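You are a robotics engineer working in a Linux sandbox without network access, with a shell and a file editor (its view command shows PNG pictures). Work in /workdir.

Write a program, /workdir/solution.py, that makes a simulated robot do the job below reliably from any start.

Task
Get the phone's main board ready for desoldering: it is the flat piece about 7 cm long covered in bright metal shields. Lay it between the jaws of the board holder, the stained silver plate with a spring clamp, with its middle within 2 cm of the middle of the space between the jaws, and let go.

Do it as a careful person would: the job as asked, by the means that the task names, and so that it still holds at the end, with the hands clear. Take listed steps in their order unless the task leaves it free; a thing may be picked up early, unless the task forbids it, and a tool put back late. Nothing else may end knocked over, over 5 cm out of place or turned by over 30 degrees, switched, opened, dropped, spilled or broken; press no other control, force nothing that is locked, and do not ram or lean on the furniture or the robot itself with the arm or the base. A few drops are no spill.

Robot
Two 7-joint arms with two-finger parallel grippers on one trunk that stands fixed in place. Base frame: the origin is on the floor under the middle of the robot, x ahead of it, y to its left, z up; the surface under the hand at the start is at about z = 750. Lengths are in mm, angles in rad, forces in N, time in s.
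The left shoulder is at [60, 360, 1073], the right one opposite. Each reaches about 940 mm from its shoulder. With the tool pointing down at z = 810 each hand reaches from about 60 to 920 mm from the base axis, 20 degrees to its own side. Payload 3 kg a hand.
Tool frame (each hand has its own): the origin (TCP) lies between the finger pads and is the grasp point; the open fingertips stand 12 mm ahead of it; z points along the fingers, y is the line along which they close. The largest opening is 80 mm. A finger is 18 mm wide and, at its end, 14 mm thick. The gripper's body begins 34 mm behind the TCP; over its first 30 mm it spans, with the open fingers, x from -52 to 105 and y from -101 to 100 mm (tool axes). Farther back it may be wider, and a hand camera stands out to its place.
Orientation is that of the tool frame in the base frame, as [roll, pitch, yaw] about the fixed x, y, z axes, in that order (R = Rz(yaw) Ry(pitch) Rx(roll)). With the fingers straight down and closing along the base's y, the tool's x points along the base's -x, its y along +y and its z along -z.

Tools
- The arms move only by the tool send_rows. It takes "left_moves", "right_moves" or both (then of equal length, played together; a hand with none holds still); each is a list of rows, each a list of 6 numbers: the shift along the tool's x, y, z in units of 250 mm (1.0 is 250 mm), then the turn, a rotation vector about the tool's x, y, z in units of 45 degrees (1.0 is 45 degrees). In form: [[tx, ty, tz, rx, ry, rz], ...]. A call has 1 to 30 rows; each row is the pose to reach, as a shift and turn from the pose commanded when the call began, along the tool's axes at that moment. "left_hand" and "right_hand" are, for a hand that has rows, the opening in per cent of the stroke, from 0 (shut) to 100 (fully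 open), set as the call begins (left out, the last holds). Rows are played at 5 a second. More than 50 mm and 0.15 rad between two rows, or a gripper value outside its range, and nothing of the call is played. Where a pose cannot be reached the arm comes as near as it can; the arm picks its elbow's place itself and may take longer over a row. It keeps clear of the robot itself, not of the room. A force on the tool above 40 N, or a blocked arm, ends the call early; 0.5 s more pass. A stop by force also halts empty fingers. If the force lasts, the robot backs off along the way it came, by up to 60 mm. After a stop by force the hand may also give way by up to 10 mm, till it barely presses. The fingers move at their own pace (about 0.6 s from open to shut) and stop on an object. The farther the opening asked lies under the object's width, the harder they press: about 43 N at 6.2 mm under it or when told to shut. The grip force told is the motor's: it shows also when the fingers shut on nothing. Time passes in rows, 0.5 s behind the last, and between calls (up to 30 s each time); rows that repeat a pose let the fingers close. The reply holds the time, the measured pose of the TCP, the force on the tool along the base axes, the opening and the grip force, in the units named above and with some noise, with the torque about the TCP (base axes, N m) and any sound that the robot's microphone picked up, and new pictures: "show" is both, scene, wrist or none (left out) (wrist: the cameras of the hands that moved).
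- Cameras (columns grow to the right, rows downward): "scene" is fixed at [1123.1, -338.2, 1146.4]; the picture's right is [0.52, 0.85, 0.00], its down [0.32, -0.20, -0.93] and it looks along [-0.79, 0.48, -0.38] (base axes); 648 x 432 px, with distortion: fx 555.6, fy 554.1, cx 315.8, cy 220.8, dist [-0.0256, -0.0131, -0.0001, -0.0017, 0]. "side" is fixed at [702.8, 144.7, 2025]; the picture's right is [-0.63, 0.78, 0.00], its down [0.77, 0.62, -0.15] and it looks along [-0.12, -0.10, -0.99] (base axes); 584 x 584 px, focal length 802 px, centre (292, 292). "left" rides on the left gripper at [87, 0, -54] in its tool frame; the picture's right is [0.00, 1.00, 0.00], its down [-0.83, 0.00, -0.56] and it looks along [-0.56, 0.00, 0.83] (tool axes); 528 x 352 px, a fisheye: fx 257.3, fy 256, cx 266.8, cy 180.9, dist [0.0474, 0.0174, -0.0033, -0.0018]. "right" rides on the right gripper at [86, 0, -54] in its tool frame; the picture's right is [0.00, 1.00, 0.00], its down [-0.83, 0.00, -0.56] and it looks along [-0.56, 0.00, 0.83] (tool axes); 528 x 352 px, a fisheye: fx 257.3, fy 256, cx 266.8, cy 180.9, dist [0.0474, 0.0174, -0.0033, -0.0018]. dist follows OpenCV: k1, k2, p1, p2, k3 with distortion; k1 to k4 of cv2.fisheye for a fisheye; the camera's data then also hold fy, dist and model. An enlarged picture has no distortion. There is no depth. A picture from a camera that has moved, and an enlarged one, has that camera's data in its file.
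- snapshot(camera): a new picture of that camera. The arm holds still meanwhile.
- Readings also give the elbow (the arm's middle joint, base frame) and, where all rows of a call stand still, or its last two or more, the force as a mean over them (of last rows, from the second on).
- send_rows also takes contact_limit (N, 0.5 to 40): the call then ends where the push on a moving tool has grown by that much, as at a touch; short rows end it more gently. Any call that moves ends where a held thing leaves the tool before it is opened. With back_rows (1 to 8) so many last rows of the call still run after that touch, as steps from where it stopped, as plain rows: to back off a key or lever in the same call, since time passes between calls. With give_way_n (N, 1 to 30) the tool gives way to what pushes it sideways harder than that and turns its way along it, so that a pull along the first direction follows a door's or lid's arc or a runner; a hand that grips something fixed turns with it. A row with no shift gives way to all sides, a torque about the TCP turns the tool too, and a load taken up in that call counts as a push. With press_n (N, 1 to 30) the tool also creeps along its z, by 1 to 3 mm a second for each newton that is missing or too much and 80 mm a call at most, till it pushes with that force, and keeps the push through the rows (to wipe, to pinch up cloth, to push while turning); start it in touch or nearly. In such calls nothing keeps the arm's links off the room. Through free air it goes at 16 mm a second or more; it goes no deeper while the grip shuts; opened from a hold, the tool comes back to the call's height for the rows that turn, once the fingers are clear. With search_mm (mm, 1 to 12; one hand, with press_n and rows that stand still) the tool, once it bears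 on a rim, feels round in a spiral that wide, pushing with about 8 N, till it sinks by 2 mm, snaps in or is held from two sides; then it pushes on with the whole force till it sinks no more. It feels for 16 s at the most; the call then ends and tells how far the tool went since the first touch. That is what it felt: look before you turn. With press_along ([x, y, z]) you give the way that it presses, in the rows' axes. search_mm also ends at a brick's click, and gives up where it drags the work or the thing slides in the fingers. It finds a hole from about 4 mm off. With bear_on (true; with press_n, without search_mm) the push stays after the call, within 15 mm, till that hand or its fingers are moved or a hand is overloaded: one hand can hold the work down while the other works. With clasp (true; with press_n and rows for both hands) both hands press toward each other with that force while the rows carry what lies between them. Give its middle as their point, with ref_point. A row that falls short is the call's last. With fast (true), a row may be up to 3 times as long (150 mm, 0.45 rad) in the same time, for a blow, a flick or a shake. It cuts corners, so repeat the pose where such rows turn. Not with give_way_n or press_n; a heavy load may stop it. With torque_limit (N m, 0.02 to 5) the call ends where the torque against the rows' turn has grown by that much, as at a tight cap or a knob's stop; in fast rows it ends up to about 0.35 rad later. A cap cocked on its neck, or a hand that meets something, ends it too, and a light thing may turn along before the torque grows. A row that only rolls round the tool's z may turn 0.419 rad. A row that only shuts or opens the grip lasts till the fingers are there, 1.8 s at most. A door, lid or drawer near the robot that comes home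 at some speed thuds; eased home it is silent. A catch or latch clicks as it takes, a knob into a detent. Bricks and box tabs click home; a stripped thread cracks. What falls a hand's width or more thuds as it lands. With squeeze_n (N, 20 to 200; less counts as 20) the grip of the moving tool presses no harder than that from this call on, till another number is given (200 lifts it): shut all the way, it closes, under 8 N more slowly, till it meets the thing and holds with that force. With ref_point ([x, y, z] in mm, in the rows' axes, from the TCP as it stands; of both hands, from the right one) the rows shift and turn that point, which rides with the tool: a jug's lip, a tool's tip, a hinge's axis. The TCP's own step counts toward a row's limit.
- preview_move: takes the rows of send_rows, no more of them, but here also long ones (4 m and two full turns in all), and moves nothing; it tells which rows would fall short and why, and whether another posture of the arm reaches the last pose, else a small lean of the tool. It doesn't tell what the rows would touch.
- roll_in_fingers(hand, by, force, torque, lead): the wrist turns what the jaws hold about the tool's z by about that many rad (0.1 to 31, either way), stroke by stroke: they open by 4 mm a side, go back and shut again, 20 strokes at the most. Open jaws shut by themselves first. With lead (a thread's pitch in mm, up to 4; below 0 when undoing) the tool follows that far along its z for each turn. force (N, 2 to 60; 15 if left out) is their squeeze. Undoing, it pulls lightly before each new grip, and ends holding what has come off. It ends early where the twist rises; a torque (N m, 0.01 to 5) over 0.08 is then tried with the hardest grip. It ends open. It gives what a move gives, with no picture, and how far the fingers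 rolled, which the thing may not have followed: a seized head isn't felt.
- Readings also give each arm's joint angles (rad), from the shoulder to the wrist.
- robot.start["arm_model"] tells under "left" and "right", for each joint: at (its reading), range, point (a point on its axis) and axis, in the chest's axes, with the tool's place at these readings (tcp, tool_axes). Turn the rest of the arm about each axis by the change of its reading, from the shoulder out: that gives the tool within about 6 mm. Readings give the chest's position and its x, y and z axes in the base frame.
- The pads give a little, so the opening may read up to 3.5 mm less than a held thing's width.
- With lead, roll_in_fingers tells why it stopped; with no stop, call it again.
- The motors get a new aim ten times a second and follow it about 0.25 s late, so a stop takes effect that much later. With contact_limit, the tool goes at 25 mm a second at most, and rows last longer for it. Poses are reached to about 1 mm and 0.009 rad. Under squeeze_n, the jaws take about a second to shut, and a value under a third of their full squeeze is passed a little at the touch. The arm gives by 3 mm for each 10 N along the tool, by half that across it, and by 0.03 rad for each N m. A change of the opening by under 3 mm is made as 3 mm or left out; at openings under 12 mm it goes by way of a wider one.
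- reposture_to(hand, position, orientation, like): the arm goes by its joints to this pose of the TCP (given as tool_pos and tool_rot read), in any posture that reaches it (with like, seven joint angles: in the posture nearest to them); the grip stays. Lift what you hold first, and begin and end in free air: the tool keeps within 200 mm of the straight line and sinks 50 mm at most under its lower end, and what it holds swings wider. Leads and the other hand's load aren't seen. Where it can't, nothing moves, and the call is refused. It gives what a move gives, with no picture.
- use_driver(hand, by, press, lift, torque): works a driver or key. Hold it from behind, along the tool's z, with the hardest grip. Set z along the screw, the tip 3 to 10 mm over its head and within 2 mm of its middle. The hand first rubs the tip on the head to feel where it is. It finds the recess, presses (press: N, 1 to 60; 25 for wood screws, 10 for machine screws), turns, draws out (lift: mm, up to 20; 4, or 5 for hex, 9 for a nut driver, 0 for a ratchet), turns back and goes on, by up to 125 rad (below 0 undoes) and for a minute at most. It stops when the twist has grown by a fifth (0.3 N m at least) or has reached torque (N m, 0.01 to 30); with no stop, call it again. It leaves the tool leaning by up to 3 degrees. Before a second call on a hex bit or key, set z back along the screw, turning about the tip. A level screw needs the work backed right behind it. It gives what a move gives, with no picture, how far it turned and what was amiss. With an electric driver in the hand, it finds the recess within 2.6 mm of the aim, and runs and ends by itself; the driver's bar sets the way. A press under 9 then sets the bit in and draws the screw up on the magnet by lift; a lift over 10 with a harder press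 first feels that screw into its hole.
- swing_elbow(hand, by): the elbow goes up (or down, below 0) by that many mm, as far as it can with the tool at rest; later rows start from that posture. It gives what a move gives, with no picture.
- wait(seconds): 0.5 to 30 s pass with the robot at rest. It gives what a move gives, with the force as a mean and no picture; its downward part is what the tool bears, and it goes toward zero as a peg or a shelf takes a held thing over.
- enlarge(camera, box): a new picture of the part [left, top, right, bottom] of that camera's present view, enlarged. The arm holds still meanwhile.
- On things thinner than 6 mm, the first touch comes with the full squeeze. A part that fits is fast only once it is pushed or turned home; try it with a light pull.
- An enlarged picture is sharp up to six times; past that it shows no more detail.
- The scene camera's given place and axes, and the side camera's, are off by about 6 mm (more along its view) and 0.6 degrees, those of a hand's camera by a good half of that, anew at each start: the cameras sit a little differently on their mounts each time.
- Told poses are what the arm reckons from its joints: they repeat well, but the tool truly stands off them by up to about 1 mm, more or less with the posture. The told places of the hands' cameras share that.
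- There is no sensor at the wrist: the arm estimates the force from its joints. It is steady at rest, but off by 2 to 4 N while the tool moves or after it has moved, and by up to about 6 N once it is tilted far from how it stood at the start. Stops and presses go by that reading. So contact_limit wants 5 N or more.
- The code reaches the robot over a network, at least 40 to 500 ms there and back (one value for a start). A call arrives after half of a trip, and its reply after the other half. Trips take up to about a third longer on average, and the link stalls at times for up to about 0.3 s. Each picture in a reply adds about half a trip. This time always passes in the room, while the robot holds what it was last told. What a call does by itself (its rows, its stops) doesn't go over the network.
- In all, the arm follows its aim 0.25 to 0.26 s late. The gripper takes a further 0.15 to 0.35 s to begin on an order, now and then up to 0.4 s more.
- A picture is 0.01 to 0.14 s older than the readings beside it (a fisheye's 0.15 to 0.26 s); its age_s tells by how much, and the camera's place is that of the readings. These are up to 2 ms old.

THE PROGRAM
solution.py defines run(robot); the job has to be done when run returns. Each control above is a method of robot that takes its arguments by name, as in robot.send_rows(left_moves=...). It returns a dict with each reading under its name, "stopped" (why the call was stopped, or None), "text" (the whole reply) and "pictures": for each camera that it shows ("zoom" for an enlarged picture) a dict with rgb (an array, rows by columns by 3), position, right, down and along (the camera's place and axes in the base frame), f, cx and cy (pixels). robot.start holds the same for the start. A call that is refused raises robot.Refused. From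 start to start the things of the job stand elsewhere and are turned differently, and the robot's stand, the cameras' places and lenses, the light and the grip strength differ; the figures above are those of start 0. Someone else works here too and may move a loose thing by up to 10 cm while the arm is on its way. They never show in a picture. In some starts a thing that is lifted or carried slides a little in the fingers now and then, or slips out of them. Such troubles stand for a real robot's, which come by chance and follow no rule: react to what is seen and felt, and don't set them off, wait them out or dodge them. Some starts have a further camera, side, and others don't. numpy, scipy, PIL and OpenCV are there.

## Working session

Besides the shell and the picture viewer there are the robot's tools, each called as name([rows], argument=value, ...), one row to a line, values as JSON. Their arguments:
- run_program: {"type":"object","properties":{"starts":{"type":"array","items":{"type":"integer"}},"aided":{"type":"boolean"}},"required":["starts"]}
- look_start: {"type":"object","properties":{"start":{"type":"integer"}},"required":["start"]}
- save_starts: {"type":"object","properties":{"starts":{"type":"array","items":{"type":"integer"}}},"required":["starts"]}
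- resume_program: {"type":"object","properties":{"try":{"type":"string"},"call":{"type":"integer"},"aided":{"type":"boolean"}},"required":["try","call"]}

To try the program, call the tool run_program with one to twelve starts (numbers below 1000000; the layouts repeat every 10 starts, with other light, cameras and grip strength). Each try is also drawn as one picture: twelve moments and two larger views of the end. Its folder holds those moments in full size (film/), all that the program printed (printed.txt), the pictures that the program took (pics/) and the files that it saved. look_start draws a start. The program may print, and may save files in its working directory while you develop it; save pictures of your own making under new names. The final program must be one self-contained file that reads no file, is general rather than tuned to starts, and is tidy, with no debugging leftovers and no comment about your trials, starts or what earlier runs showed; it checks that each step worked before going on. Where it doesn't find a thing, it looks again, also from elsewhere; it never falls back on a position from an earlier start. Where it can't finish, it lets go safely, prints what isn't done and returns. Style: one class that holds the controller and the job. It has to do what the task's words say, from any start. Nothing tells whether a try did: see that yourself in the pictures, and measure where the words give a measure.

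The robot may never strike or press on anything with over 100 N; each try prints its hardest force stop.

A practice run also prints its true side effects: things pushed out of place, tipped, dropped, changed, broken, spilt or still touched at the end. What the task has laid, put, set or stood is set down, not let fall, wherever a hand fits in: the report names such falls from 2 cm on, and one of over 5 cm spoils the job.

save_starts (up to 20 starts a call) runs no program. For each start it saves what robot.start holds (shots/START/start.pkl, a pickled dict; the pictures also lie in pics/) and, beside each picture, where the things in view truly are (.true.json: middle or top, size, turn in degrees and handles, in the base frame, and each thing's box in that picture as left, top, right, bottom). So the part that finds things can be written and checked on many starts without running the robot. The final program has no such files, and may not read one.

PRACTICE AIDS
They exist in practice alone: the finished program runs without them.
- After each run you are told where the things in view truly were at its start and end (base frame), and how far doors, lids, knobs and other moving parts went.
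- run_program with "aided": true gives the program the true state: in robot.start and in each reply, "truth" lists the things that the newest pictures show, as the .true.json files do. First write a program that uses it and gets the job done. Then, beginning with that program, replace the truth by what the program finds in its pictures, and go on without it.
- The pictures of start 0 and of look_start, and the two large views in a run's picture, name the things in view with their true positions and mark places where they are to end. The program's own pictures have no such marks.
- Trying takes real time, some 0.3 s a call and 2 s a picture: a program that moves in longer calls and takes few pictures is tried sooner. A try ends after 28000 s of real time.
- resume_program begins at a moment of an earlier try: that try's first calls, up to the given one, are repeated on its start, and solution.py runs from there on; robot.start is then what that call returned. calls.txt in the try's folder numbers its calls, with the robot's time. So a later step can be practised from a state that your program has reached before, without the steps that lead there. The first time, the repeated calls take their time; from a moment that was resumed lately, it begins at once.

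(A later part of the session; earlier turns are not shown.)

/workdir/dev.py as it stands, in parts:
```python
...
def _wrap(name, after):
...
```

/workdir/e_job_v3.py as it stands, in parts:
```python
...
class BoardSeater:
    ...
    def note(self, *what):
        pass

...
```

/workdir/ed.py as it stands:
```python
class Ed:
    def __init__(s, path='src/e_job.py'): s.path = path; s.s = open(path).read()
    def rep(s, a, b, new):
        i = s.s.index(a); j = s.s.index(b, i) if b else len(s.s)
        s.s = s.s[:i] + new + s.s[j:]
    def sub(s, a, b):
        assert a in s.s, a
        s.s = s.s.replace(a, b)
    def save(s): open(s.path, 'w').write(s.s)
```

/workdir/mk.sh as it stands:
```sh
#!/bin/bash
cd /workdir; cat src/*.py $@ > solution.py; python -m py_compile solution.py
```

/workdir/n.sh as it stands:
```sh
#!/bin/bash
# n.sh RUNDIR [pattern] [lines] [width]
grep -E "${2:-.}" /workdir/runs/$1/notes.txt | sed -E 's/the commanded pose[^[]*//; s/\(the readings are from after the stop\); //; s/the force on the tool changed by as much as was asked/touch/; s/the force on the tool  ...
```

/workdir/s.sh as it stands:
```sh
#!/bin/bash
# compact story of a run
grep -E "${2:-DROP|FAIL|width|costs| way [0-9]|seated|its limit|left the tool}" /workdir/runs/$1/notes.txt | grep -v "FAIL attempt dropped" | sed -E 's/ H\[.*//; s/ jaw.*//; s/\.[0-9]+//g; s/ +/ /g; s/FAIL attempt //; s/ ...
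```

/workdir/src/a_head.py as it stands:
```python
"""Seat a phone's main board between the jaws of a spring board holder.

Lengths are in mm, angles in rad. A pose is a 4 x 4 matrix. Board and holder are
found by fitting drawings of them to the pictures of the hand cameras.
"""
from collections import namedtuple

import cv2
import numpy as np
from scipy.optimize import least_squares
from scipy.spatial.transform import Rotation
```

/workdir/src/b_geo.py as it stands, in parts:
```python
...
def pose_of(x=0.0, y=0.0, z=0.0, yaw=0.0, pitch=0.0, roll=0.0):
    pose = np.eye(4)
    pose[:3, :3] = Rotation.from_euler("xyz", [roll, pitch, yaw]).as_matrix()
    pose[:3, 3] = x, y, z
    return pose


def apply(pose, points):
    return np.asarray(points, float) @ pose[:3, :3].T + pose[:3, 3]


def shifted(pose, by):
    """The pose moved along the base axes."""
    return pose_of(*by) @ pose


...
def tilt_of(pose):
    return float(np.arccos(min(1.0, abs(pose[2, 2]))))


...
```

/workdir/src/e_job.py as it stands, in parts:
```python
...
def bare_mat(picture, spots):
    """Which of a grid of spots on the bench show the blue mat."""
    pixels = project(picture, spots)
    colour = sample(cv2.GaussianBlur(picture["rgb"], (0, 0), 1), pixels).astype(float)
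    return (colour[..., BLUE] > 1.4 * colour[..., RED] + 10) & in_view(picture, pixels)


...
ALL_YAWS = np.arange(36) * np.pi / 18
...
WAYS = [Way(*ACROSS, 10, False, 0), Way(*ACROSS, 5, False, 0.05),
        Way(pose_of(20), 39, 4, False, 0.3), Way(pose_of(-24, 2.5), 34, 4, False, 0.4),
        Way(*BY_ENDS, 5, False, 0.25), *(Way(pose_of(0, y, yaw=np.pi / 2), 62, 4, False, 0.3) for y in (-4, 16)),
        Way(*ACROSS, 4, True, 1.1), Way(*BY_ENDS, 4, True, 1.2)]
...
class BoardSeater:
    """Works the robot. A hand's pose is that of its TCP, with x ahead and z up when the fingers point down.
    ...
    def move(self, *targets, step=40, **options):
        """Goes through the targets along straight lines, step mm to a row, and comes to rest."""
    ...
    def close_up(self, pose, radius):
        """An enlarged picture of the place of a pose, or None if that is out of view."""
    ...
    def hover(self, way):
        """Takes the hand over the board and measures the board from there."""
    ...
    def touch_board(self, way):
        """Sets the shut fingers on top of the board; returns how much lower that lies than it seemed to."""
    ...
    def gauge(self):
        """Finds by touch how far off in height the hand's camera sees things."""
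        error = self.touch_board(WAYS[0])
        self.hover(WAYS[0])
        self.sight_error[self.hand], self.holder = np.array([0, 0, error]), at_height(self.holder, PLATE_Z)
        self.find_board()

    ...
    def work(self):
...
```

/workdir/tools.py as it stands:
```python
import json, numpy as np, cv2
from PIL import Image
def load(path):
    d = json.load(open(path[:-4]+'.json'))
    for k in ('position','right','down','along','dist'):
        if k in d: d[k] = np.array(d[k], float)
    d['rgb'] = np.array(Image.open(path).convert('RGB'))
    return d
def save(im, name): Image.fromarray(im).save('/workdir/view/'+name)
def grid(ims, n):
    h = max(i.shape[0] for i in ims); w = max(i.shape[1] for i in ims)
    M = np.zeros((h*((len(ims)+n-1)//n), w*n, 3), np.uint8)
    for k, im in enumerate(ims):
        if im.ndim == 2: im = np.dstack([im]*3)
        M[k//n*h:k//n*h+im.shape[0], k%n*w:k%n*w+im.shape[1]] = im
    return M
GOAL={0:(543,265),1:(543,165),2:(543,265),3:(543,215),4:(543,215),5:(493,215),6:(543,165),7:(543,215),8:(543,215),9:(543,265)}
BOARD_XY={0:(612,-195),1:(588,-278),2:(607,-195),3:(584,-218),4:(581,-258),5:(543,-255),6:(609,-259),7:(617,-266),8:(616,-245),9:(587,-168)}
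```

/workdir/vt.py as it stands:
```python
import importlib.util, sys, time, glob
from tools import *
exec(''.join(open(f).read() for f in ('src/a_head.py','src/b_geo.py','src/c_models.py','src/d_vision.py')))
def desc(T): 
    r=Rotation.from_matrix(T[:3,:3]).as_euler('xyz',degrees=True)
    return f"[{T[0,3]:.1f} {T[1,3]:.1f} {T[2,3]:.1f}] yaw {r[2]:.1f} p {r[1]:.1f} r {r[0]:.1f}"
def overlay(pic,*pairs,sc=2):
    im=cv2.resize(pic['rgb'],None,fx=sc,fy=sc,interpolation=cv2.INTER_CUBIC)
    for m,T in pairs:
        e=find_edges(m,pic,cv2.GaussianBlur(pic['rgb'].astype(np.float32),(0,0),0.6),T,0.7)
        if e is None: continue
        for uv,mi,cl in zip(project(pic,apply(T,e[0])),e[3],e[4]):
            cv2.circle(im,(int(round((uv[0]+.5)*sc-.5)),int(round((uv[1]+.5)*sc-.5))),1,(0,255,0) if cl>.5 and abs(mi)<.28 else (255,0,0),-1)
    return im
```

run_program(starts=[31,32,33,35], aided=true)

```text
start 31: the program ran to its end; ended at 145 s after 86 calls; force stops 0; side effects: none; picture: runs/027_start31/film.png
truly, at the start (base frame, mm): phone main board middle [588.0, -278.0, 754.0], turned -90.0 degrees; holder jaws top [543.0, 165.0, 772.0], turned -64.0 degrees; ring light thumbscrew middle [538.0, 307.0, 971.0], turned to -0.0 degrees (shut 0.0, open 360.0); zoom knob middle [522.0, 327.0, 997.0], turned to 0.0 degrees (shut 0.0, open 270.0); focus knob middle [661.0, 274.0, 965.0], turned to -0.2 degrees (shut -300.0, open 300.0); microscope head middle [562.0, 350.0, 1048.0], slid to -0.0 (shut -20.0, open 20.0); holder jaw middle [569.0, 178.0, 771.0], slid to -3.0 (shut -3.0, open 8.0); board holder middle [560.0, 173.0, 769.0], turned -64.0 degrees; soldering iron middle [471.0, 205.0, 764.0], turned 180.0 degrees; solder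 wick spool middle [511.0, 255.0, 764.0], turned -90.0 degrees; solder paste jar middle [566.0, 270.0, 775.0], turned 10.0 degrees; black screwdriver middle [644.0, 184.0, 768.0], turned -174.0 degrees; glue tube cap middle [666.0, 176.0, 776.0], turned 174.0 degrees; paste jar lid middle [635.0, 269.0, 764.0], turned -90.0 degrees; glue tube middle [672.0, 235.0, 772.0], turned 174.0 degrees; green chip middle [608.0, 294.0, 761.0], turned -94.0 degrees
truly, at the end (base frame, mm): phone main board middle [545.0, 161.0, 773.0], turned -64.0 degrees; holder jaws top [543.0, 165.0, 772.0], turned -64.0 degrees; toothbrush middle [525.0, 17.0, 758.0], turned 129.0 degrees; soldering iron middle [471.0, 205.0, 764.0], turned 180.0 degrees; used wick piece middle [551.0, -14.0, 753.0], turned -90.0 degrees; grey screwdriver middle [528.0, -57.0, 761.0], turned 125.0 degrees; board holder middle [560.0, 173.0, 769.0], turned -64.0 degrees; crumpled tissue middle [600.0, 40.0, 760.0]; holder jaw middle [572.0, 179.0, 771.0], slid to -0.0 (shut -3.0, open 8.0); zoom knob middle [522.0, 327.0, 997.0], turned to 0.0 degrees (shut 0.0, open 270.0); flux syringe cap middle [529.0, -90.0, 762.0], turned 118.0 degrees; steel spatula middle [608.0, 7.0, 755.0], turned 128.0 degrees; flux syringe middle [562.0, -72.0, 762.0], turned 118.0 degrees; copper wick end middle [550.0, 206.0, 765.0], turned to 0.0 degrees (shut -60.0, open 60.0); copper wick middle middle [540.0, 219.0, 764.0], turned to 0.2 degrees (shut -60.0, open 60.0); soldering iron cord middle [491.0, 95.0, 687.0]
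truly, parts that move: ring light thumbscrew turns from 0 (shut) to 360 (open) degrees: -0 at the start, -0 to -0 on the way, -0 at the end; zoom knob turns from 0 (shut) to 270 (open) degrees: 0 at the start, 0 to 0 on the way, 0 at the end; focus knob turns from -300 (shut) to 300 (open) degrees: -0.2 at the start, -0.2 to -0.2 on the way, -0.2 at the end; microscope head slides from -20 (shut) to 20 (open) mm: -0 at the start, -0 to -0 on the way, -0 at the end; holder jaw slides from -3 (shut) to 8 (open) mm: -3 at the start, -3 to 1.8 on the way, -0 at the end; copper wick end turns from -60 (shut) to 60 (open) degrees: 0 at the start, 0 to 0 on the way, 0 at the end; tweezers arm turns from 0 (shut) to 3 (open) degrees: -0 at the start, -0 to -0 on the way, -0 at the end; copper wick middle turns from -60 (shut) to 60 (open) degrees: 0.2 at the start, 0.2 to 0.2 on the way, 0.2 at the end
The board is clamped between the jaws of the holder.

start 32: the program ran to its end; ended at 168 s after 96 calls; force stops 0; side effects: none; picture: runs/027_start32/film.png
truly, at the start (base frame, mm): phone main board middle [607.0, -195.0, 754.0], turned -90.0 degrees; holder jaws top [543.0, 265.0, 772.0], turned -64.0 degrees; ring light thumbscrew middle [538.0, 407.0, 971.0], turned to -0.0 degrees (shut 0.0, open 360.0); zoom knob middle [522.0, 427.0, 997.0], turned to 0.0 degrees (shut 0.0, open 270.0); microscope head middle [562.0, 450.0, 1048.0], slid to -0.0 (shut -20.0, open 20.0); focus knob middle [661.0, 374.0, 965.0], turned to -0.2 degrees (shut -300.0, open 300.0); ring light switch middle [630.0, 488.0, 1023.0], turned to 44.0 degrees (shut 0.0, open 44.0); soldering iron middle [471.0, 305.0, 764.0], turned 180.0 degrees; holder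 jaw middle [569.0, 278.0, 771.0], slid to -3.0 (shut -3.0, open 8.0); solder wick spool middle [511.0, 355.0, 764.0], turned -90.0 degrees; board holder middle [560.0, 273.0, 769.0], turned -64.0 degrees; solder paste jar middle [566.0, 370.0, 775.0], turned 10.0 degrees; grey chip middle [596.0, 408.0, 761.0], turned -94.0 degrees; green chip middle [608.0, 394.0, 761.0], turned -94.0 degrees; black screwdriver middle [644.0, 284.0, 768.0], turned -174.0 degrees; paste jar lid middle [635.0, 369.0, 764.0], turned -90.0 degrees
truly, at the end (base frame, mm): phone main board middle [545.0, 262.0, 773.0], turned -64.0 degrees; holder jaws top [544.0, 265.0, 772.0], turned -64.0 degrees; grey screwdriver middle [528.0, 43.0, 761.0], turned 125.0 degrees; flux syringe cap middle [529.0, 10.0, 762.0], turned 118.0 degrees; toothbrush middle [525.0, 117.0, 758.0], turned 129.0 degrees; used wick piece middle [551.0, 86.0, 753.0], turned -90.0 degrees; flux syringe middle [562.0, 28.0, 762.0], turned 118.0 degrees; earpiece speaker middle [554.0, -2.0, 754.0], turned -89.0 degrees; stencil case middle [512.0, -50.0, 754.0], turned -90.0 degrees; plastic pry pick middle [545.0, -50.0, 753.0], turned -90.0 degrees; steel spatula middle [608.0, 107.0, 755.0], turned 128.0 degrees; crumpled tissue middle [600.0, 140.0, 760.0]; charging board middle [627.0, 64.0, 754.0], turned -90.0 degrees; flex cable middle [633.0, 39.0, 755.0], turned -90.0 degrees; alcohol bottle cap middle [697.0, 62.0, 868.0], turned -138.0 degrees; phone battery middle [617.0, -30.0, 760.0], turned -91.0 degrees
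truly, parts that move: ring light thumbscrew turns from 0 (shut) to 360 (open) degrees: -0 at the start, -0 to -0 on the way, -0 at the end; zoom knob turns from 0 (shut) to 270 (open) degrees: 0 at the start, 0 to 0 on the way, 0 at the end; microscope head slides from -20 (shut) to 20 (open) mm: -0 at the start, -0 to -0 on the way, -0 at the end; focus knob turns from -300 (shut) to 300 (open) degrees: -0.2 at the start, -0.2 to -0.2 on the way, -0.2 at the end; ring light switch turns from 0 (shut) to 44 (open) degrees: 44 at the start, 44 to 44 on the way, 44 at the end; holder jaw slides from -3 (shut) to 8 (open) mm: -3 at the start, -3 to 1.4 on the way, -0 at the end; plate temperature dial turns from 0 (shut) to 270 (open) degrees: 0 at the start, 0 to 0 on the way, 0 at the end; copper wick root turns from -60 (shut) to 60 (open) degrees: 2.2 at the start, 2.2 to 2.3 on the way, 2.3 at the end
The board is clamped between the jaws of the holder.

start 33: the program ran to its end; ended at 729 s after 413 calls; force stops 0; side effects: none; picture: runs/027_start33/film.png
truly, at the start (base frame, mm): phone main board middle [584.0, -218.0, 754.0], turned -90.0 degrees; holder jaws top [543.0, 215.0, 772.0], turned -64.0 degrees; ring light thumbscrew middle [538.0, 357.0, 971.0], turned to -0.0 degrees (shut 0.0, open 360.0); holder jaw middle [569.0, 228.0, 771.0], slid to -3.0 (shut -3.0, open 8.0); board holder middle [560.0, 223.0, 769.0], turned -64.0 degrees; focus knob middle [661.0, 324.0, 965.0], turned to -0.2 degrees (shut -300.0, open 300.0); zoom knob middle [522.0, 377.0, 997.0], turned to 0.0 degrees (shut 0.0, open 270.0); copper wick end middle [550.0, 256.0, 765.0], turned to 0.0 degrees (shut -60.0, open 60.0); soldering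 iron middle [471.0, 255.0, 764.0], turned 180.0 degrees; copper wick middle middle [540.0, 269.0, 764.0], turned to 0.2 degrees (shut -60.0, open 60.0); toothbrush middle [525.0, 67.0, 758.0], turned 129.0 degrees; crumpled tissue middle [600.0, 90.0, 760.0]; copper wick root middle [528.0, 281.0, 763.0], turned to 2.2 degrees (shut -60.0, open 60.0); black screwdriver middle [644.0, 234.0, 768.0], turned -174.0 degrees; glue tube cap middle [666.0, 226.0, 776.0], turned 174.0 degrees; solder wick spool middle [511.0, 305.0, 764.0], turned -90.0 degrees
truly, at the end (base frame, mm): phone main board middle [658.0, -156.0, 754.0], turned -95.0 degrees; holder jaws top [543.0, 215.0, 772.0], turned -64.0 degrees; stencil case middle [512.0, -100.0, 754.0], turned -90.0 degrees; plastic pry pick middle [545.0, -100.0, 753.0], turned -90.0 degrees; flux syringe cap middle [529.0, -40.0, 762.0], turned 118.0 degrees; grey screwdriver middle [528.0, -7.0, 761.0], turned 125.0 degrees; earpiece speaker middle [553.0, -52.0, 754.0], turned -88.0 degrees; flux syringe middle [562.0, -22.0, 762.0], turned 118.0 degrees; phone battery middle [617.0, -78.0, 760.0], turned -91.0 degrees; zoom knob middle [522.0, 377.0, 997.0], turned to 0.0 degrees (shut 0.0, open 270.0); opened phone middle [628.0, -80.0, 757.0], turned -91.0 degrees; ring light thumbscrew middle [538.0, 357.0, 971.0], turned to -0.0 degrees (shut 0.0, open 360.0); used wick piece middle [551.0, 36.0, 753.0], turned -90.0 degrees; toothbrush middle [525.0, 67.0, 758.0], turned 129.0 degrees; flex cable middle [633.0, -11.0, 755.0], turned -90.0 degrees; charging board middle [627.0, 14.0, 754.0], turned -90.0 degrees
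truly, parts that move: ring light thumbscrew turns from 0 (shut) to 360 (open) degrees: -0 at the start, -0 to -0 on the way, -0 at the end; holder jaw slides from -3 (shut) to 8 (open) mm: -3 at the start, -3 to -3 on the way, -3 at the end; focus knob turns from -300 (shut) to 300 (open) degrees: -0.2 at the start, -0.2 to -0.2 on the way, -0.2 at the end; zoom knob turns from 0 (shut) to 270 (open) degrees: 0 at the start, 0 to 0 on the way, 0 at the end; copper wick end turns from -60 (shut) to 60 (open) degrees: 0 at the start, 0 to 0 on the way, 0 at the end; copper wick middle turns from -60 (shut) to 60 (open) degrees: 0.2 at the start, 0.2 to 0.2 on the way, 0.2 at the end; copper wick root turns from -60 (shut) to 60 (open) degrees: 2.2 at the start, 2.2 to 2.2 on the way, 2.2 at the end; microscope head slides from -20 (shut) to 20 (open) mm: -0 at the start, -0 to -0 on the way, -0 at the end
Not done: the board is not clamped between the jaws of the holder.

start 35: the program ran to its end; ended at 174 s after 84 calls; force stops 0; side effects: alcohol bottle tipped; alcohol bottle was pushed out of place; picture: runs/027_start35/film.png
truly, at the start (base frame, mm): phone main board middle [543.0, -255.0, 754.0], turned -90.0 degrees; holder jaws top [493.0, 215.0, 772.0], turned -64.0 degrees; ring light thumbscrew middle [488.0, 357.0, 971.0], turned to -0.0 degrees (shut 0.0, open 360.0); focus knob middle [611.0, 324.0, 965.0], turned to -0.2 degrees (shut -300.0, open 300.0); zoom knob middle [472.0, 377.0, 997.0], turned to 0.0 degrees (shut 0.0, open 270.0); microscope head middle [512.0, 400.0, 1048.0], slid to -0.0 (shut -20.0, open 20.0); plastic pry pick middle [495.0, -100.0, 753.0], turned -90.0 degrees; phone battery middle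 [567.0, -80.0, 760.0], turned -91.0 degrees; stencil case middle [462.0, -100.0, 754.0], turned -90.0 degrees; opened phone middle [579.0, -82.0, 757.0], turned -91.0 degrees; holder jaw middle [519.0, 228.0, 771.0], slid to -3.0 (shut -3.0, open 8.0); marker pen middle [653.0, -128.0, 757.0], turned -1.0 degrees; copper wick end middle [500.0, 256.0, 765.0], turned to 0.0 degrees (shut -60.0, open 60.0); alcohol bottle cap middle [647.0, 12.0, 868.0], turned -138.0 degrees; solder paste jar middle [516.0, 320.0, 775.0], turned 10.0 degrees; board holder middle [510.0, 223.0, 769.0], turned -64.0 degrees
truly, at the end (base frame, mm): phone main board middle [496.0, 210.0, 773.0], turned -65.0 degrees; holder jaws top [493.0, 215.0, 772.0], turned -64.0 degrees; toothbrush middle [475.0, 67.0, 758.0], turned 129.0 degrees; used wick piece middle [501.0, 36.0, 753.0], turned -90.0 degrees; grey screwdriver middle [478.0, -7.0, 761.0], turned 125.0 degrees; flux syringe middle [512.0, -22.0, 762.0], turned 118.0 degrees; flux syringe cap middle [479.0, -40.0, 762.0], turned 118.0 degrees; crumpled tissue middle [550.0, 90.0, 760.0]; zoom knob middle [472.0, 377.0, 997.0], turned to 0.0 degrees (shut 0.0, open 270.0); steel spatula middle [558.0, 57.0, 755.0], turned 128.0 degrees; ring light thumbscrew middle [488.0, 357.0, 971.0], turned to -0.0 degrees (shut 0.0, open 360.0); earpiece speaker middle [504.0, -52.0, 754.0], turned -89.0 degrees; charging board middle [577.0, 14.0, 754.0], turned -90.0 degrees; green film scrap middle [587.0, 44.0, 753.0], turned -90.0 degrees; flex cable middle [583.0, -11.0, 755.0], turned -90.0 degrees; dark sim tray middle [602.0, 35.0, 756.0], turned -90.0 degrees
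truly, parts that move: ring light thumbscrew turns from 0 (shut) to 360 (open) degrees: -0 at the start, -0 to -0 on the way, -0 at the end; focus knob turns from -300 (shut) to 300 (open) degrees: -0.2 at the start, -0.2 to -0.2 on the way, -0.2 at the end; zoom knob turns from 0 (shut) to 270 (open) degrees: 0 at the start, 0 to 0 on the way, 0 at the end; microscope head slides from -20 (shut) to 20 (open) mm: -0 at the start, -0 to -0 on the way, -0 at the end; holder jaw slides from -3 (shut) to 8 (open) mm: -3 at the start, -3 to 1.3 on the way, 0 at the end; copper wick end turns from -60 (shut) to 60 (open) degrees: 0 at the start, 0 to 0 on the way, 0 at the end; copper wick middle turns from -60 (shut) to 60 (open) degrees: 0.2 at the start, 0.2 to 0.2 on the way, 0.2 at the end; copper wick root turns from -60 (shut) to 60 (open) degrees: 2.2 at the start, 2.2 to 2.2 on the way, 2.2 at the end
The board is clamped between the jaws of the holder.
```

```bash
cd /workdir && for s in 31 32 35; do ./s.sh 027_start$s; done; ./s.sh 027_start33 | head -50
```

```text
9 FAIL-not holder belief shifted [-24 -32 0. ] 
25 [588 -275 753 y-0 p0 r-0] way 0 width 38
48 the holder is not where it was 
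73 [585 -275 753 y0 p0 r-0] way 0 width 38
92 STOP row 5 LEFT
92 row 5 LEFT
97 [563 -276 753 y-16 p0 r-0] way 0 width 38
141 seated [0 -4 7 y0 p0 r-0] B[545, 161, 773] y-64 t0 [772, 775]

9 FAIL-not holder belief shifted [-23 -60 0. ] 
24 [609 -194 753 y0 p-0 r-0] way 1 width 38
47 the holder is not where it was 
72 [616 -195 753 y1 p-0 r0] way 1 width 38
125 [563 -154 753 y-40 p-0 r-0] way 0 width 38
164 seated [-0 -4 7 y0 p0 r0] B[545, 262, 773] y-64 t1 [772, 775]

11 FAIL-not holder belief shifted [ 76 -19 0. ] 
31 [542 -257 753 y-0 p-0 r-0] way 0 width 24
64 the holder is not where it was 
110 [541 -266 753 y-1 p-0 r-0] way 0 width 25
168 seated [-0 -5 7 y-0 p0 r0] B[496, 210, 773] y-65 t1 [772, 775]

9 FAIL-not holder belief shifted [ 26 -37 0. ] 
19 the board has moved 
36 [663 -155 753 y-5 p0 r-0] way 0 width 59 HIGH 
50 [663 -155 753 y-5 p0 r-0] way 2 width 47 HIGH 
63 [663 -155 753 y-5 p0 r-0] way 7 
86 [663 -155 753 y-5 p0 r-0] way 1 width 48 HIGH 
99 [663 -155 753 y-5 p0 r-0] way 2 width 48 HIGH 
112 [663 -155 753 y-5 p0 r-0] way 3 width 41 HIGH 
126 [663 -155 753 y-5 p0 r-0] way 4 width 71 HIGH 
144 [663 -155 753 y-5 p0 r-0] way 6 width 68 HIGH 
162 [663 -155 753 y-5 p0 r-0] way 5 width 68 HIGH 
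180 [663 -155 753 y-5 p0 r-0] way 8 
202 row 11 the force on the tool change 
209 [663 -155 753 y-5 p0 r-0] way 1 width 49 HIGH 
223 [663 -155 753 y-5 p0 r-0] way 2 width 46 HIGH 
240 [663 -155 753 y-5 p0 r-0] way 3 width 42 HIGH 
254 [663 -155 753 y-5 p0 r-0] way 7 
277 [663 -155 753 y-5 p0 r-0] way 1 width 48 HIGH 
290 [663 -155 753 y-5 p0 r-0] way 2 width 48 HIGH 
303 [663 -155 753 y-5 p0 r-0] way 3 width 41 HIGH 
317 [663 -155 753 y-5 p0 r-0] way 4 width 71 HIGH 
335 [663 -155 753 y-5 p0 r-0] way 6 width 68 HIGH 
354 [663 -155 753 y-5 p0 r-0] way 5 width 68 HIGH 
372 [663 -155 753 y-5 p0 r-0] way 1 width 48 HIGH 
385 [663 -155 753 y-5 p0 r-0] way 2 width 46 HIGH 
398 [663 -155 753 y-5 p0 r-0] way 3 width 41 HIGH 
411 [663 -155 753 y-5 p0 r-0] way 4 width 71 HIGH 
430 [663 -155 753 y-5 p0 r-0] way 6 width 69 HIGH 
448 [663 -155 753 y-5 p0 r-0] way 5 width 69 HIGH 
466 [663 -155 753 y-5 p0 r-0] way 8 
489 row 11 the force on the tool change 
496 [663 -155 753 y-5 p0 r-0] way 1 width 48 HIGH 
509 [663 -155 753 y-5 p0 r-0] way 2 width 48 HIGH 
522 [663 -155 753 y-5 p0 r-0] way 3 width 41 HIGH 
536 [663 -155 753 y-5 p0 r-0] way 7 
558 [663 -155 753 y-5 p0 r-0] way 1 width 49 HIGH 
571 [663 -155 753 y-5 p0 r-0] way 2 width 46 HIGH 
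584 [663 -155 753 y-5 p0 r-0] way 3 width 42 HIGH 
598 [663 -155 753 y-5 p0 r-0] way 4 width 72 HIGH 
616 [663 -155 753 y-5 p0 r-0] way 6 width 69 HIGH 
634 [663 -155 753 y-5 p0 r-0] way 5 width 69 HIGH 
651 [663 -155 753 y-5 p0 r-0] way 1 width 49 HIGH 
663 [663 -155 753 y-5 p0 r-0] way 2 width 46 HIGH 
681 [663 -155 753 y-5 p0 r-0] way 3 width 42 HIGH 
694 [663 -155 753 y-5 p0 r-0] way 4 width 72 HIGH 
712 [663 -155 753 y-5 p0 r-0] way 6 width 69 HIGH 
```

```bash
cd /workdir && ls runs/027_start33/pics | head -30; ./n.sh 027_start33 'STOP|see_board|sight' 16 150; cat > v1.py <<'EOF'
from vt import *
import sys
ims=[cv2.resize(load(f)['rgb'],None,fx=1,fy=1) for f in sys.argv[1:]]
save(grid(ims,2),'a.png')
EOF

```

```text
000_left.json
000_left.png
000_right.json
000_right.png
000_scene.json
000_scene.png
000_side.json
000_side.png
003_left.json
003_left.png
004_zoom.json
004_zoom.png
008_right.json
008_right.png
009_zoom.json
009_zoom.png
012_zoom.json
012_zoom.png
013_right.json
013_right.png
014_zoom.json
014_zoom.png
015_zoom.json
015_zoom.png
016_zoom.json
016_zoom.png
017_zoom.json
017_zoom.png
020_right.json
020_right.png
9.9 r see_board True 0.83 [588.2 -218.2 745.8 y-0.3 p0.7 r-0.1]  B[584, -218, 754] y-90 t0 [753, 756]
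14.2 r see_board True 0.02 [584.2 -227.9 742.4 y-4.1 p1.4 r-1.1]  B[635, -175, 754] y-100 t0 [753, 756]
14.2 r see_board True 0.18 [672.9 -85.4 760 y-178 p-6.1 r-2.1]  B[635, -175, 754] y-100 t0 [753, 756]
14.2 r see_board True 0.17 [662.7 -68.3 755.2 y-92.8 p-0.8 r-3.2]  B[635, -175, 754] y-100 t0 [753, 756]
14.2 r see_board True 0.08 [651.6 -94.7 753.7 y-22.1 p0.1 r1.1]  B[635, -175, 754] y-100 t0 [753, 756]
14.2 r see_board True 0.02 [724.8 -331.4 752.8 y15.7 p-15.3 r2]  B[635, -175, 754] y-100 t0 [753, 756]
19.8 r see_board True 0.86 [662.8 -155.6 745.4 y-5.1 p0.3 r-0.3]  B[658, -156, 754] y-95 t0 [753, 756]
22.3 r see_board True 0.86 [662.9 -155.6 745.1 y-5 p0.4 r-0.2]  B[658, -156, 754] y-95 t0 [753, 756]
25.3 r see_board True 0.87 [663 -155.5 746 y-5.1 p0.8 r-0.3]  B[658, -156, 754] y-95 t0 [753, 756]
32.2 r STOP row 12: touch; [665.4 -155.5 768.4 y-5.1 p0 r-0] [-0.5, -0.6, -0.4] 0.00 None 
36.8 r see_board True 0.87 [663.4 -155.7 746 y-5.1 p0.8 r-0.3]  B[658, -156, 754] y-95 t0 [753, 756]
36.8 r see_board True 0.89 [663.4 -155.7 753.3 y-5.1 p0.7 r-0.5]  B[658, -156, 754] y-95 t0 [753, 756]
36.8 r sight [ 0.   0.  -7.2] 
43.5 r STOP row 4: touch; [666 -155.5 772.8 y-5.1 p0.1 r0.2] [-0.9, -2.2, 1.6] 59.30 None 
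48.2 r see_board True 0.89 [663.3 -155.3 753.4 y-5.1 p0.8 r-0.4]  B[658, -156, 754] y-95 t0 [753, 756]
50.5 r see_board True 0.88 [663.1 -155.4 753.5 y-5.1 p0.8 r-0.3]  B[658, -156, 754] y-95 t0 [753, 756]
```

View /workdir/runs/027_start35/film.png

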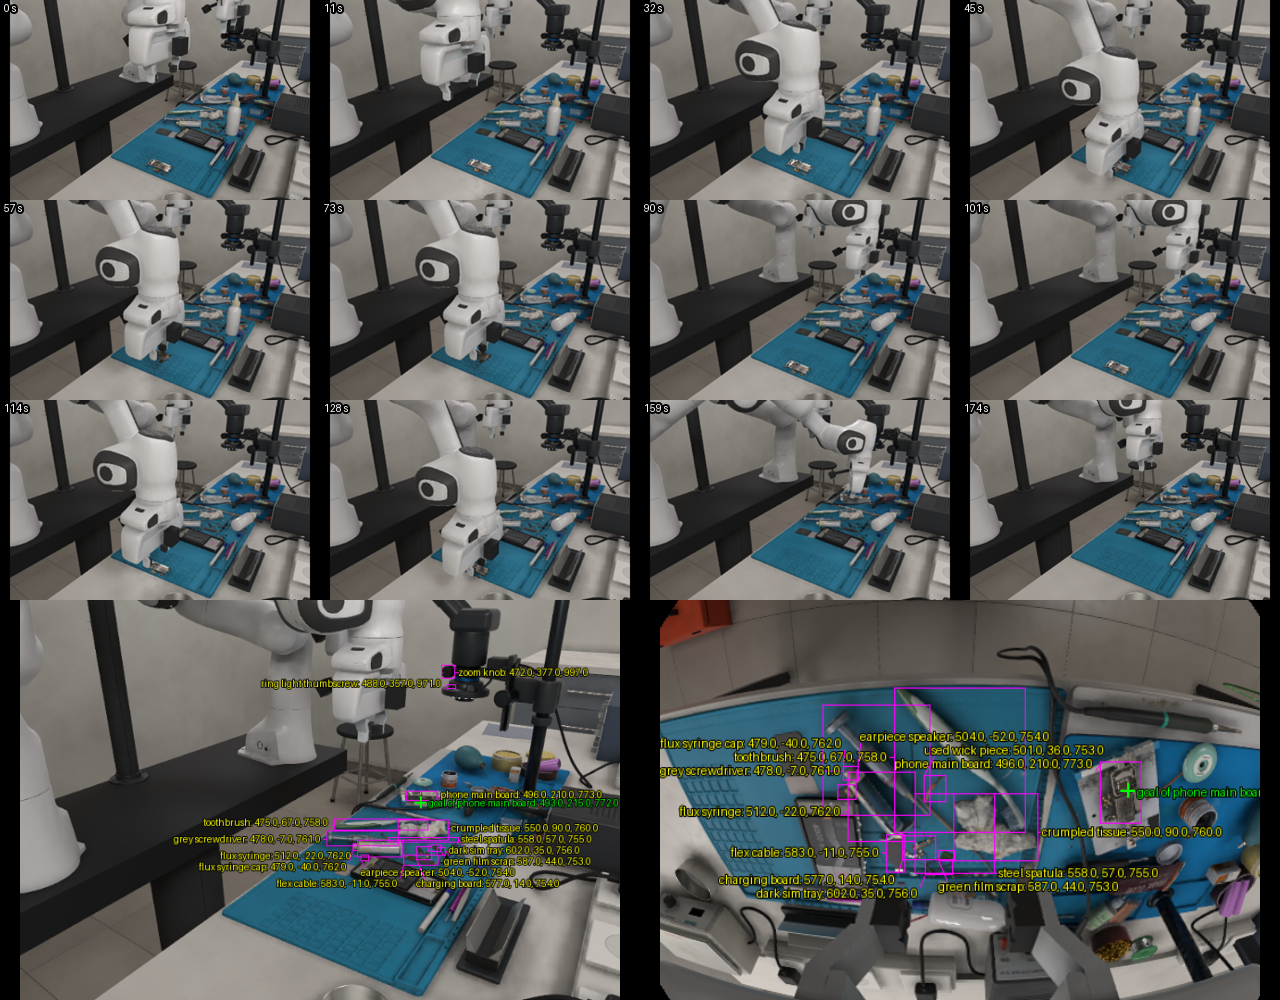

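```bash
cd /workdir && python v1.py runs/027_start33/pics/020_right.png runs/027_start33/pics/$(ls runs/027_start33/pics | grep zoom.png | sed -n 12p) runs/027_start33/pics/$(ls runs/027_start33/pics | grep zoom.png | sed -n 14p) runs/027_start33/pics/$(ls runs/027_start33/pics | grep zoom.png | sed -n 18p); ./n.sh 027_start33 'STOP|way' 40 110
```

```text
32.2 r STOP row 12: touch; [665.4 -155.5 768.4 y-5.1 p0 r-0] [-0.5, -0.6, -0.4] 0.00 None 
36.8 r way 0 
43.5 r STOP row 4: touch; [666 -155.5 772.8 y-5.1 p0.1 r0.2] [-0.9, -2.2, 1.6] 59.30 None 
50.5 r way 2 
56.8 r STOP row 5: touch; [683.6 -157.3 772.8 y-5 p-0.1 r0.1] [-0.6, -0.9, 1] 47.10 None 
63.7 r way 7 
72.4 r STOP row 21: touch; [665 -155.8 768.4 y-5.1 p0 r-0] [0.7, -1, -1.1] 0.00 None 
86.7 r way 1 
92.6 r STOP row 4: touch; [665.8 -155.7 772.9 y-5.1 p0.1 r0.4] [0.8, -3.3, 0.2] 48.60 None 
99.5 r way 2 
105.7 r STOP row 4: touch; [683.6 -157 772.9 y-5 p-0.2 r0] [-0.5, -1.8, 0.5] 48.60 None 
112.7 r way 3 
119.1 r STOP row 4: touch; [639.4 -150.7 773.1 y-5.5 p-0.2 r-0.2] [-1.3, -1.8, -0.2] 41.40 None 
126 r way 4 
134.5 r STOP row 5: touch; [664.6 -148.5 773.9 y85.1 p0.5 r-0.1] [1.6, -1.3, 0.9] 71.80 None 
144 r way 6 
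152.4 r STOP row 5: touch; [665.1 -140.2 773.5 y84.7 p-0.1 r-0.2] [0, -2.4, 1.4] 68.80 None 
162 r way 5 
170.6 r STOP row 5: touch; [662 -159.7 773.1 y85.2 p0.1 r0.1] [-0.7, -2.4, -1.7] 68.80 None 
180 r way 8 
190.7 r STOP row 20: touch; [663.4 -149 768.4 y84.8 p-0.2 r0.4] [-1.1, -0.8, -1.4] 0.00 None 
202.9 r STOP row 11: touch; [686.9 -151.9 768.4 y85.2 p-0.2 r1] [-5, -1.6, -0.3] 0.00 None 
209.9 r way 1 
216.2 r STOP row 5: touch; [667.7 -155 773 y-5.5 p-0.3 r0] [0.1, -1.6, 0.7] 49.40 None 
223.1 r way 2 
229.4 r STOP row 5: touch; [683.4 -157.8 772.1 y-5.3 p-0.1 r-0.1] [-1, -1.7, -2.3] 46.40 None 
233.9 r STOP row 5: touch; [683.8 -157.6 769.3 y-5.3 p-0.1 r-0.1] [-1.4, -3.1, -1.8] 46.40 None 
240.9 r way 3 
247.3 r STOP row 4: touch; [640.1 -150.7 772.9 y-4.9 p-0.1 r-0] [0.1, -1.2, 0.8] 42.60 None 
254.3 r way 7 
263.1 r STOP row 19: touch; [666.1 -154.6 768.2 y-5.3 p-0.2 r-0.1] [-1.1, -0.1, 1.1] 0.00 None 
277.4 r way 1 
283.6 r STOP row 4: touch; [665.4 -156.2 772.7 y-5.4 p0.3 r0.3] [-0.9, -0.7, -0.2] 48.60 None 
290.6 r way 2 
296.9 r STOP row 5: touch; [682.8 -157.6 772.7 y-4.7 p0 r0.3] [-0.2, -3.9, 1.5] 48.60 None 
303.9 r way 3 
310.2 r STOP row 4: touch; [640.1 -150.7 773.2 y-5.2 p0 r-0.3] [-0.9, -3.7, 0.1] 41.40 None 
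317.2 r way 4 
325.9 r STOP row 6: touch; [664.2 -150.4 773 y84.6 p0.4 r-0.6] [-0.1, -2.7, 0.2] 71.80 None 
335.5 r way 6 
```

View /workdir/view/a.png

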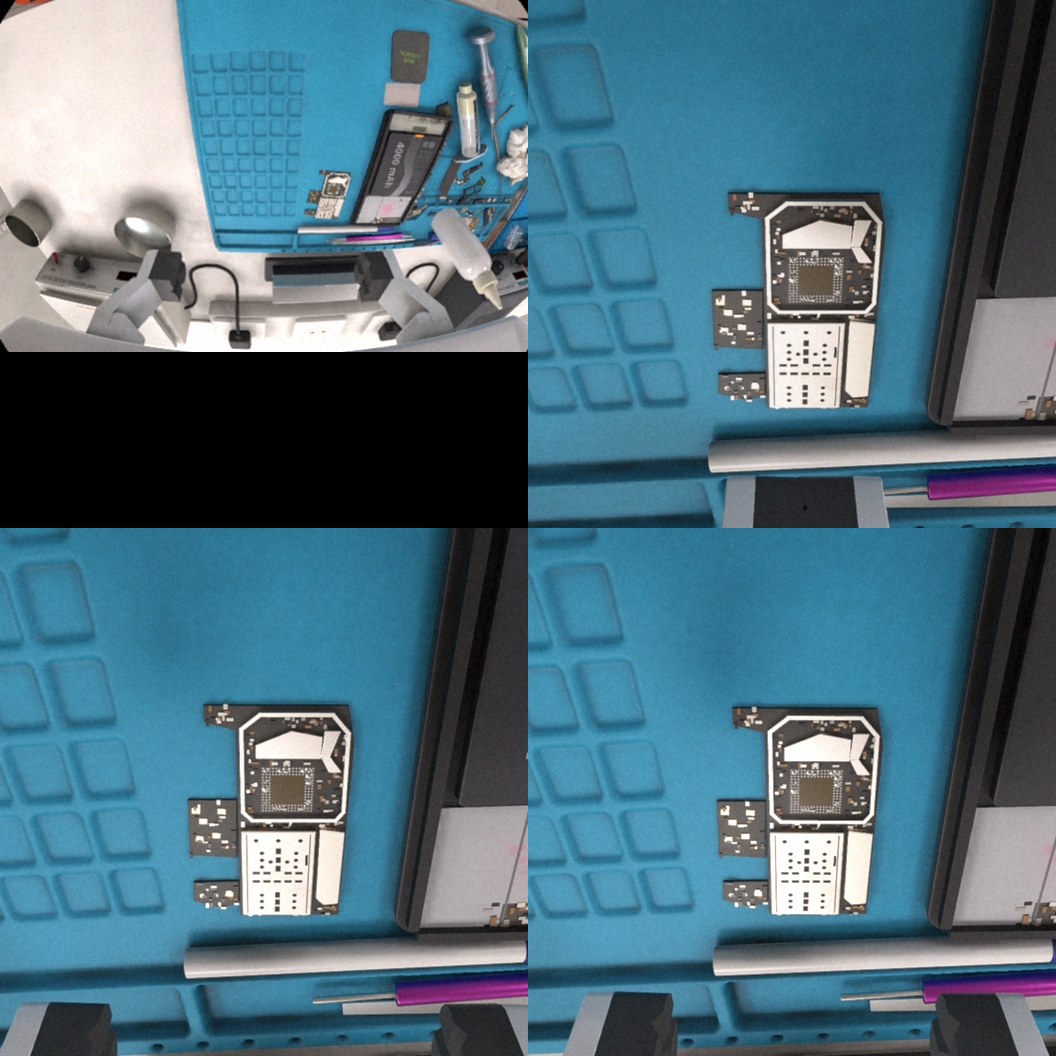

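```bash
cd /workdir && cat > e1.py <<'EOF'
from ed import Ed
e=Ed()
e.rep('    def clear_beside(self, way):','    def gauge(self):','''    def step_into_room(self):
        """The step over bare mat that takes the board farthest from the things beside it, or None."""
        picture = self.close_up(self.board, 85)

        def bare(step, length, width):
            spots = np.dstack(np.meshgrid(np.arange(-length, length + 1, 2), np.arange(-width, width + 1, 2), 0)) + step
            covered_now = (np.abs(spots[..., :2]) < (35, 24)).all(-1)
            return (bare_mat(picture, apply(self.board, spots)) | covered_now).mean()

        steps = [apply(pose_of(yaw=yaw), (25, 0, 0)) for yaw in ALL_YAWS]
        steps = [step for step in steps if bare(step, 32, 20) > 0.98]
        return self.board[:3, :3] @ max(steps, key=lambda step: bare(step, 40, 44)) if steps else None

    def clear_beside(self, way):
        """With shut fingers on the board, draws it down from what it leans on, or out into free room.

        Where there is no such room, they ease aside what lies against it.
        """
        middle = self.board @ way.place
        leans = tilt_of(middle) > 0.17
        draw = -22 * middle[2, :2] @ middle[:3, :2].T / np.sin(tilt_of(middle)) if leans else self.step_into_room()
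        self.touch_board(way)
        if draw is None:
            steps = [(0, 0, 1) + side * (way.width / 2 + way.room + 4) * middle[:3, 1] for side in (0, 1, -1, 0)]
        else:
            steps = [(0, 0, -3), draw + (0, 0, -3)]
        self.move(*(shifted(self.aim[self.hand], step) for step in steps), step=3, contact_limit=20)
        self.tried = [(tried, pose) for tried, pose in self.tried if tried.clears]
        self.board = self.board if draw is None else shifted(self.board, draw / 2)
        self.hover(WAYS[0])

''')
e.save()
EOF
PYTHONPATH=. python e1.py; cat >> dev.py <<'EOF'
_wrap('step_into_room', lambda s, r: s.note('FAIL-not step', r))
EOF
./mk.sh dev.py
```

```text
(no output)
```

run_program(starts=[33], aided=true)

```text
start 33: the program ran to its end; ended at 74 s after 43 calls; force stops 0; side effects: none; picture: runs/028_start33/film.png
truly, at the start (base frame, mm): phone main board middle [584.0, -218.0, 754.0], turned -90.0 degrees; holder jaws top [543.0, 215.0, 772.0], turned -64.0 degrees; ring light thumbscrew middle [538.0, 357.0, 971.0], turned to -0.0 degrees (shut 0.0, open 360.0); holder jaw middle [569.0, 228.0, 771.0], slid to -3.0 (shut -3.0, open 8.0); board holder middle [560.0, 223.0, 769.0], turned -64.0 degrees; focus knob middle [661.0, 324.0, 965.0], turned to -0.2 degrees (shut -300.0, open 300.0); zoom knob middle [522.0, 377.0, 997.0], turned to 0.0 degrees (shut 0.0, open 270.0); copper wick end middle [550.0, 256.0, 765.0], turned to 0.0 degrees (shut -60.0, open 60.0); soldering iron middle [471.0, 255.0, 764.0], turned 180.0 degrees; copper wick middle middle [540.0, 269.0, 764.0], turned to 0.2 degrees (shut -60.0, open 60.0); toothbrush middle [525.0, 67.0, 758.0], turned 129.0 degrees;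 crumpled tissue middle [600.0, 90.0, 760.0]; copper wick root middle [528.0, 281.0, 763.0], turned to 2.2 degrees (shut -60.0, open 60.0); black screwdriver middle [644.0, 234.0, 768.0], turned -174.0 degrees; glue tube cap middle [666.0, 226.0, 776.0], turned 174.0 degrees; solder wick spool middle [511.0, 305.0, 764.0], turned -90.0 degrees
truly, at the end (base frame, mm): phone main board middle [546.0, 213.0, 773.0], turned -65.0 degrees; holder jaws top [544.0, 216.0, 772.0], turned -64.0 degrees; toothbrush middle [525.0, 67.0, 758.0], turned 129.0 degrees; grey screwdriver middle [528.0, -7.0, 761.0], turned 125.0 degrees; used wick piece middle [551.0, 36.0, 753.0], turned -90.0 degrees; flux syringe cap middle [529.0, -40.0, 762.0], turned 118.0 degrees; flux syringe middle [562.0, -22.0, 762.0], turned 118.0 degrees; crumpled tissue middle [600.0, 90.0, 760.0]; steel spatula middle [608.0, 57.0, 755.0], turned 128.0 degrees; earpiece speaker middle [554.0, -52.0, 754.0], turned -89.0 degrees; stencil case middle [512.0, -100.0, 754.0], turned -90.0 degrees; zoom knob middle [522.0, 377.0, 997.0], turned to 0.0 degrees (shut 0.0, open 270.0); soldering iron middle [471.0, 255.0, 764.0], turned 180.0 degrees; charging board middle [627.0, 14.0, 754.0], turned -90.0 degrees; board holder middle [561.0, 224.0, 769.0], turned -64.0 degrees; plastic pry pick middle [545.0, -100.0, 753.0], turned -90.0 degrees
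truly, parts that move: ring light thumbscrew turns from 0 (shut) to 360 (open) degrees: -0 at the start, -0 to -0 on the way, -0 at the end; holder jaw slides from -3 (shut) to 8 (open) mm: -3 at the start, -3 to 1.1 on the way, 0.8 at the end; focus knob turns from -300 (shut) to 300 (open) degrees: -0.2 at the start, -0.2 to -0.2 on the way, -0.2 at the end; zoom knob turns from 0 (shut) to 270 (open) degrees: 0 at the start, 0 to 0 on the way, 0 at the end; copper wick end turns from -60 (shut) to 60 (open) degrees: 0 at the start, 0 to 0 on the way, 0 at the end; copper wick middle turns from -60 (shut) to 60 (open) degrees: 0.2 at the start, 0.2 to 0.2 on the way, 0.2 at the end; copper wick root turns from -60 (shut) to 60 (open) degrees: 2.2 at the start, 2.2 to 2.2 on the way, 2.2 at the end; microscope head slides from -20 (shut) to 20 (open) mm: -0 at the start, -0 to -0 on the way, -0 at the end
The board is clamped between the jaws of the holder.
```

```bash
cd /workdir && ./n.sh 028_start33 'seated|both|lag' 20 170; ls shots | tr '\n' ' '; sed -n 1,24p runs/027_start33/calls.txt | cut -c1-100; grep -l "start.pkl" x*.py
```

```text
50.2 r both [-14 0.6 30.5 y0 p6.9 r0.3] [16.7  0.6 26.8] 
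53.4 r both [-8 -4.1 19.4 y0 p7 r0.1] [22.7 -4.1 15.6] 
58.2 r lag [0 -0.2 -0 y0 p0.1 r0.1]  B[543, 211, 779] y-65 t7 [774, 784]
61.6 r lag [0.1 0.1 1.3 y-0 p0.1 r0.2]  B[547, 213, 776] y-65 t5 [772, 780]
61.6 r both [1.3 -3.6 10.1 y-0 p4.8 r-0.7] [32.1 -3.6  7.5] 
69.6 r seated [0.8 -3.6 7.9 y0.2 p0.2 r0.6]  B[546, 213, 773] y-65 t1 [772, 775] jaw 0.8
0 1 10 11 12 13 14 15 16 17 18 19 2 3 4 5 6 7 8 9 1 2.0 s send_rows
2 3.5 s send_rows
3 3.7 s snapshot
4 4.4 s enlarge
5 7.3 s send_rows
6 9.9 s send_rows
7 10.1 s snapshot
8 11.1 s enlarge
9 14.2 s send_rows
10 14.4 s enlarge
11 15.0 s snapshot
12 15.6 s enlarge
13 16.1 s enlarge
14 16.7 s enlarge
15 17.3 s enlarge
16 19.8 s send_rows
17 19.9 s snapshot
18 20.6 s enlarge
19 22.3 s send_rows
20 22.5 s enlarge
21 25.3 s send_rows
22 25.5 s enlarge
23 27.6 s send_rows
24 29.1 s send_rows
```

save_starts(starts=[33])

```text
shots/33: start.pkl, pics/000_scene.true.json, pics/000_right.true.json, pics/000_left.true.json, pics/000_side.true.json
```

```bash
cd /workdir && cat > xr.py <<'EOF'


def run(robot):
    now = robot.start
    first = pickle.load(open('/workdir/shots/%d/start.pkl' % START, 'rb'))
    s = BoardSeater(robot)
    robot.start = first
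    s.holder = pose_of(*GOALXY, 765, np.radians(26)); s.lane = s.holder[:2, 3]; s.holder_seen = True
    s.make_room = lambda: None
    s.work()
EOF
(cat xr.py; echo "START=33; GOALXY=(543,215)") > xr1.py; ./mk.sh dev.py xr1.py
```

```text
(no output)
```

resume_program(try="027_start33", call=19, aided=true)

```text
start 33: the program ran to its end; ended at 132 s after 67 calls; force stops 0; side effects: none; picture: runs/030_start33/film.png
truly, at the start (base frame, mm): phone main board middle [584.0, -218.0, 754.0], turned -90.0 degrees; holder jaws top [543.0, 215.0, 772.0], turned -64.0 degrees; ring light thumbscrew middle [538.0, 357.0, 971.0], turned to -0.0 degrees (shut 0.0, open 360.0); holder jaw middle [569.0, 228.0, 771.0], slid to -3.0 (shut -3.0, open 8.0); board holder middle [560.0, 223.0, 769.0], turned -64.0 degrees; focus knob middle [661.0, 324.0, 965.0], turned to -0.2 degrees (shut -300.0, open 300.0); zoom knob middle [522.0, 377.0, 997.0], turned to 0.0 degrees (shut 0.0, open 270.0); copper wick end middle [550.0, 256.0, 765.0], turned to 0.0 degrees (shut -60.0, open 60.0); soldering iron middle [471.0, 255.0, 764.0], turned 180.0 degrees; copper wick middle middle [540.0, 269.0, 764.0], turned to 0.2 degrees (shut -60.0, open 60.0); toothbrush middle [525.0, 67.0, 758.0], turned 129.0 degrees; crumpled tissue middle [600.0, 90.0, 760.0]; copper wick root middle [528.0, 281.0, 763.0], turned to 2.2 degrees (shut -60.0, open 60.0); black screwdriver middle [644.0, 234.0, 768.0], turned -174.0 degrees; glue tube cap middle [666.0, 226.0, 776.0], turned 174.0 degrees; solder wick spool middle [511.0, 305.0, 764.0], turned -90.0 degrees
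truly, at the end (base frame, mm): phone main board middle [545.0, 211.0, 773.0], turned -64.0 degrees; holder jaws top [543.0, 215.0, 772.0], turned -64.0 degrees; toothbrush middle [525.0, 67.0, 758.0], turned 129.0 degrees; grey screwdriver middle [528.0, -7.0, 761.0], turned 125.0 degrees; used wick piece middle [551.0, 36.0, 753.0], turned -90.0 degrees; flux syringe cap middle [529.0, -40.0, 762.0], turned 118.0 degrees; flux syringe middle [562.0, -22.0, 762.0], turned 118.0 degrees; crumpled tissue middle [600.0, 90.0, 760.0]; steel spatula middle [608.0, 57.0, 755.0], turned 128.0 degrees; earpiece speaker middle [554.0, -52.0, 754.0], turned -89.0 degrees; stencil case middle [512.0, -100.0, 754.0], turned -90.0 degrees; zoom knob middle [522.0, 377.0, 997.0], turned to 0.0 degrees (shut 0.0, open 270.0); soldering iron middle [471.0, 255.0, 764.0], turned 180.0 degrees; charging board middle [627.0, 14.0, 754.0], turned -90.0 degrees; board holder middle [560.0, 223.0, 769.0], turned -64.0 degrees; plastic pry pick middle [545.0, -100.0, 753.0], turned -90.0 degrees
truly, parts that move: ring light thumbscrew turns from 0 (shut) to 360 (open) degrees: -0 at the start, -0 to -0 on the way, -0 at the end; holder jaw slides from -3 (shut) to 8 (open) mm: -3 at the start, -3 to 0.8 on the way, -0 at the end; focus knob turns from -300 (shut) to 300 (open) degrees: -0.2 at the start, -0.2 to -0.2 on the way, -0.2 at the end; zoom knob turns from 0 (shut) to 270 (open) degrees: 0 at the start, 0 to 0 on the way, 0 at the end; copper wick end turns from -60 (shut) to 60 (open) degrees: 0 at the start, 0 to 0 on the way, 0 at the end; copper wick middle turns from -60 (shut) to 60 (open) degrees: 0.2 at the start, 0.2 to 0.2 on the way, 0.2 at the end; copper wick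 root turns from -60 (shut) to 60 (open) degrees: 2.2 at the start, 2.2 to 2.2 on the way, 2.2 at the end; microscope head slides from -20 (shut) to 20 (open) mm: -0 at the start, -0 to -0 on the way, -0 at the end
The board is clamped between the jaws of the holder.
```

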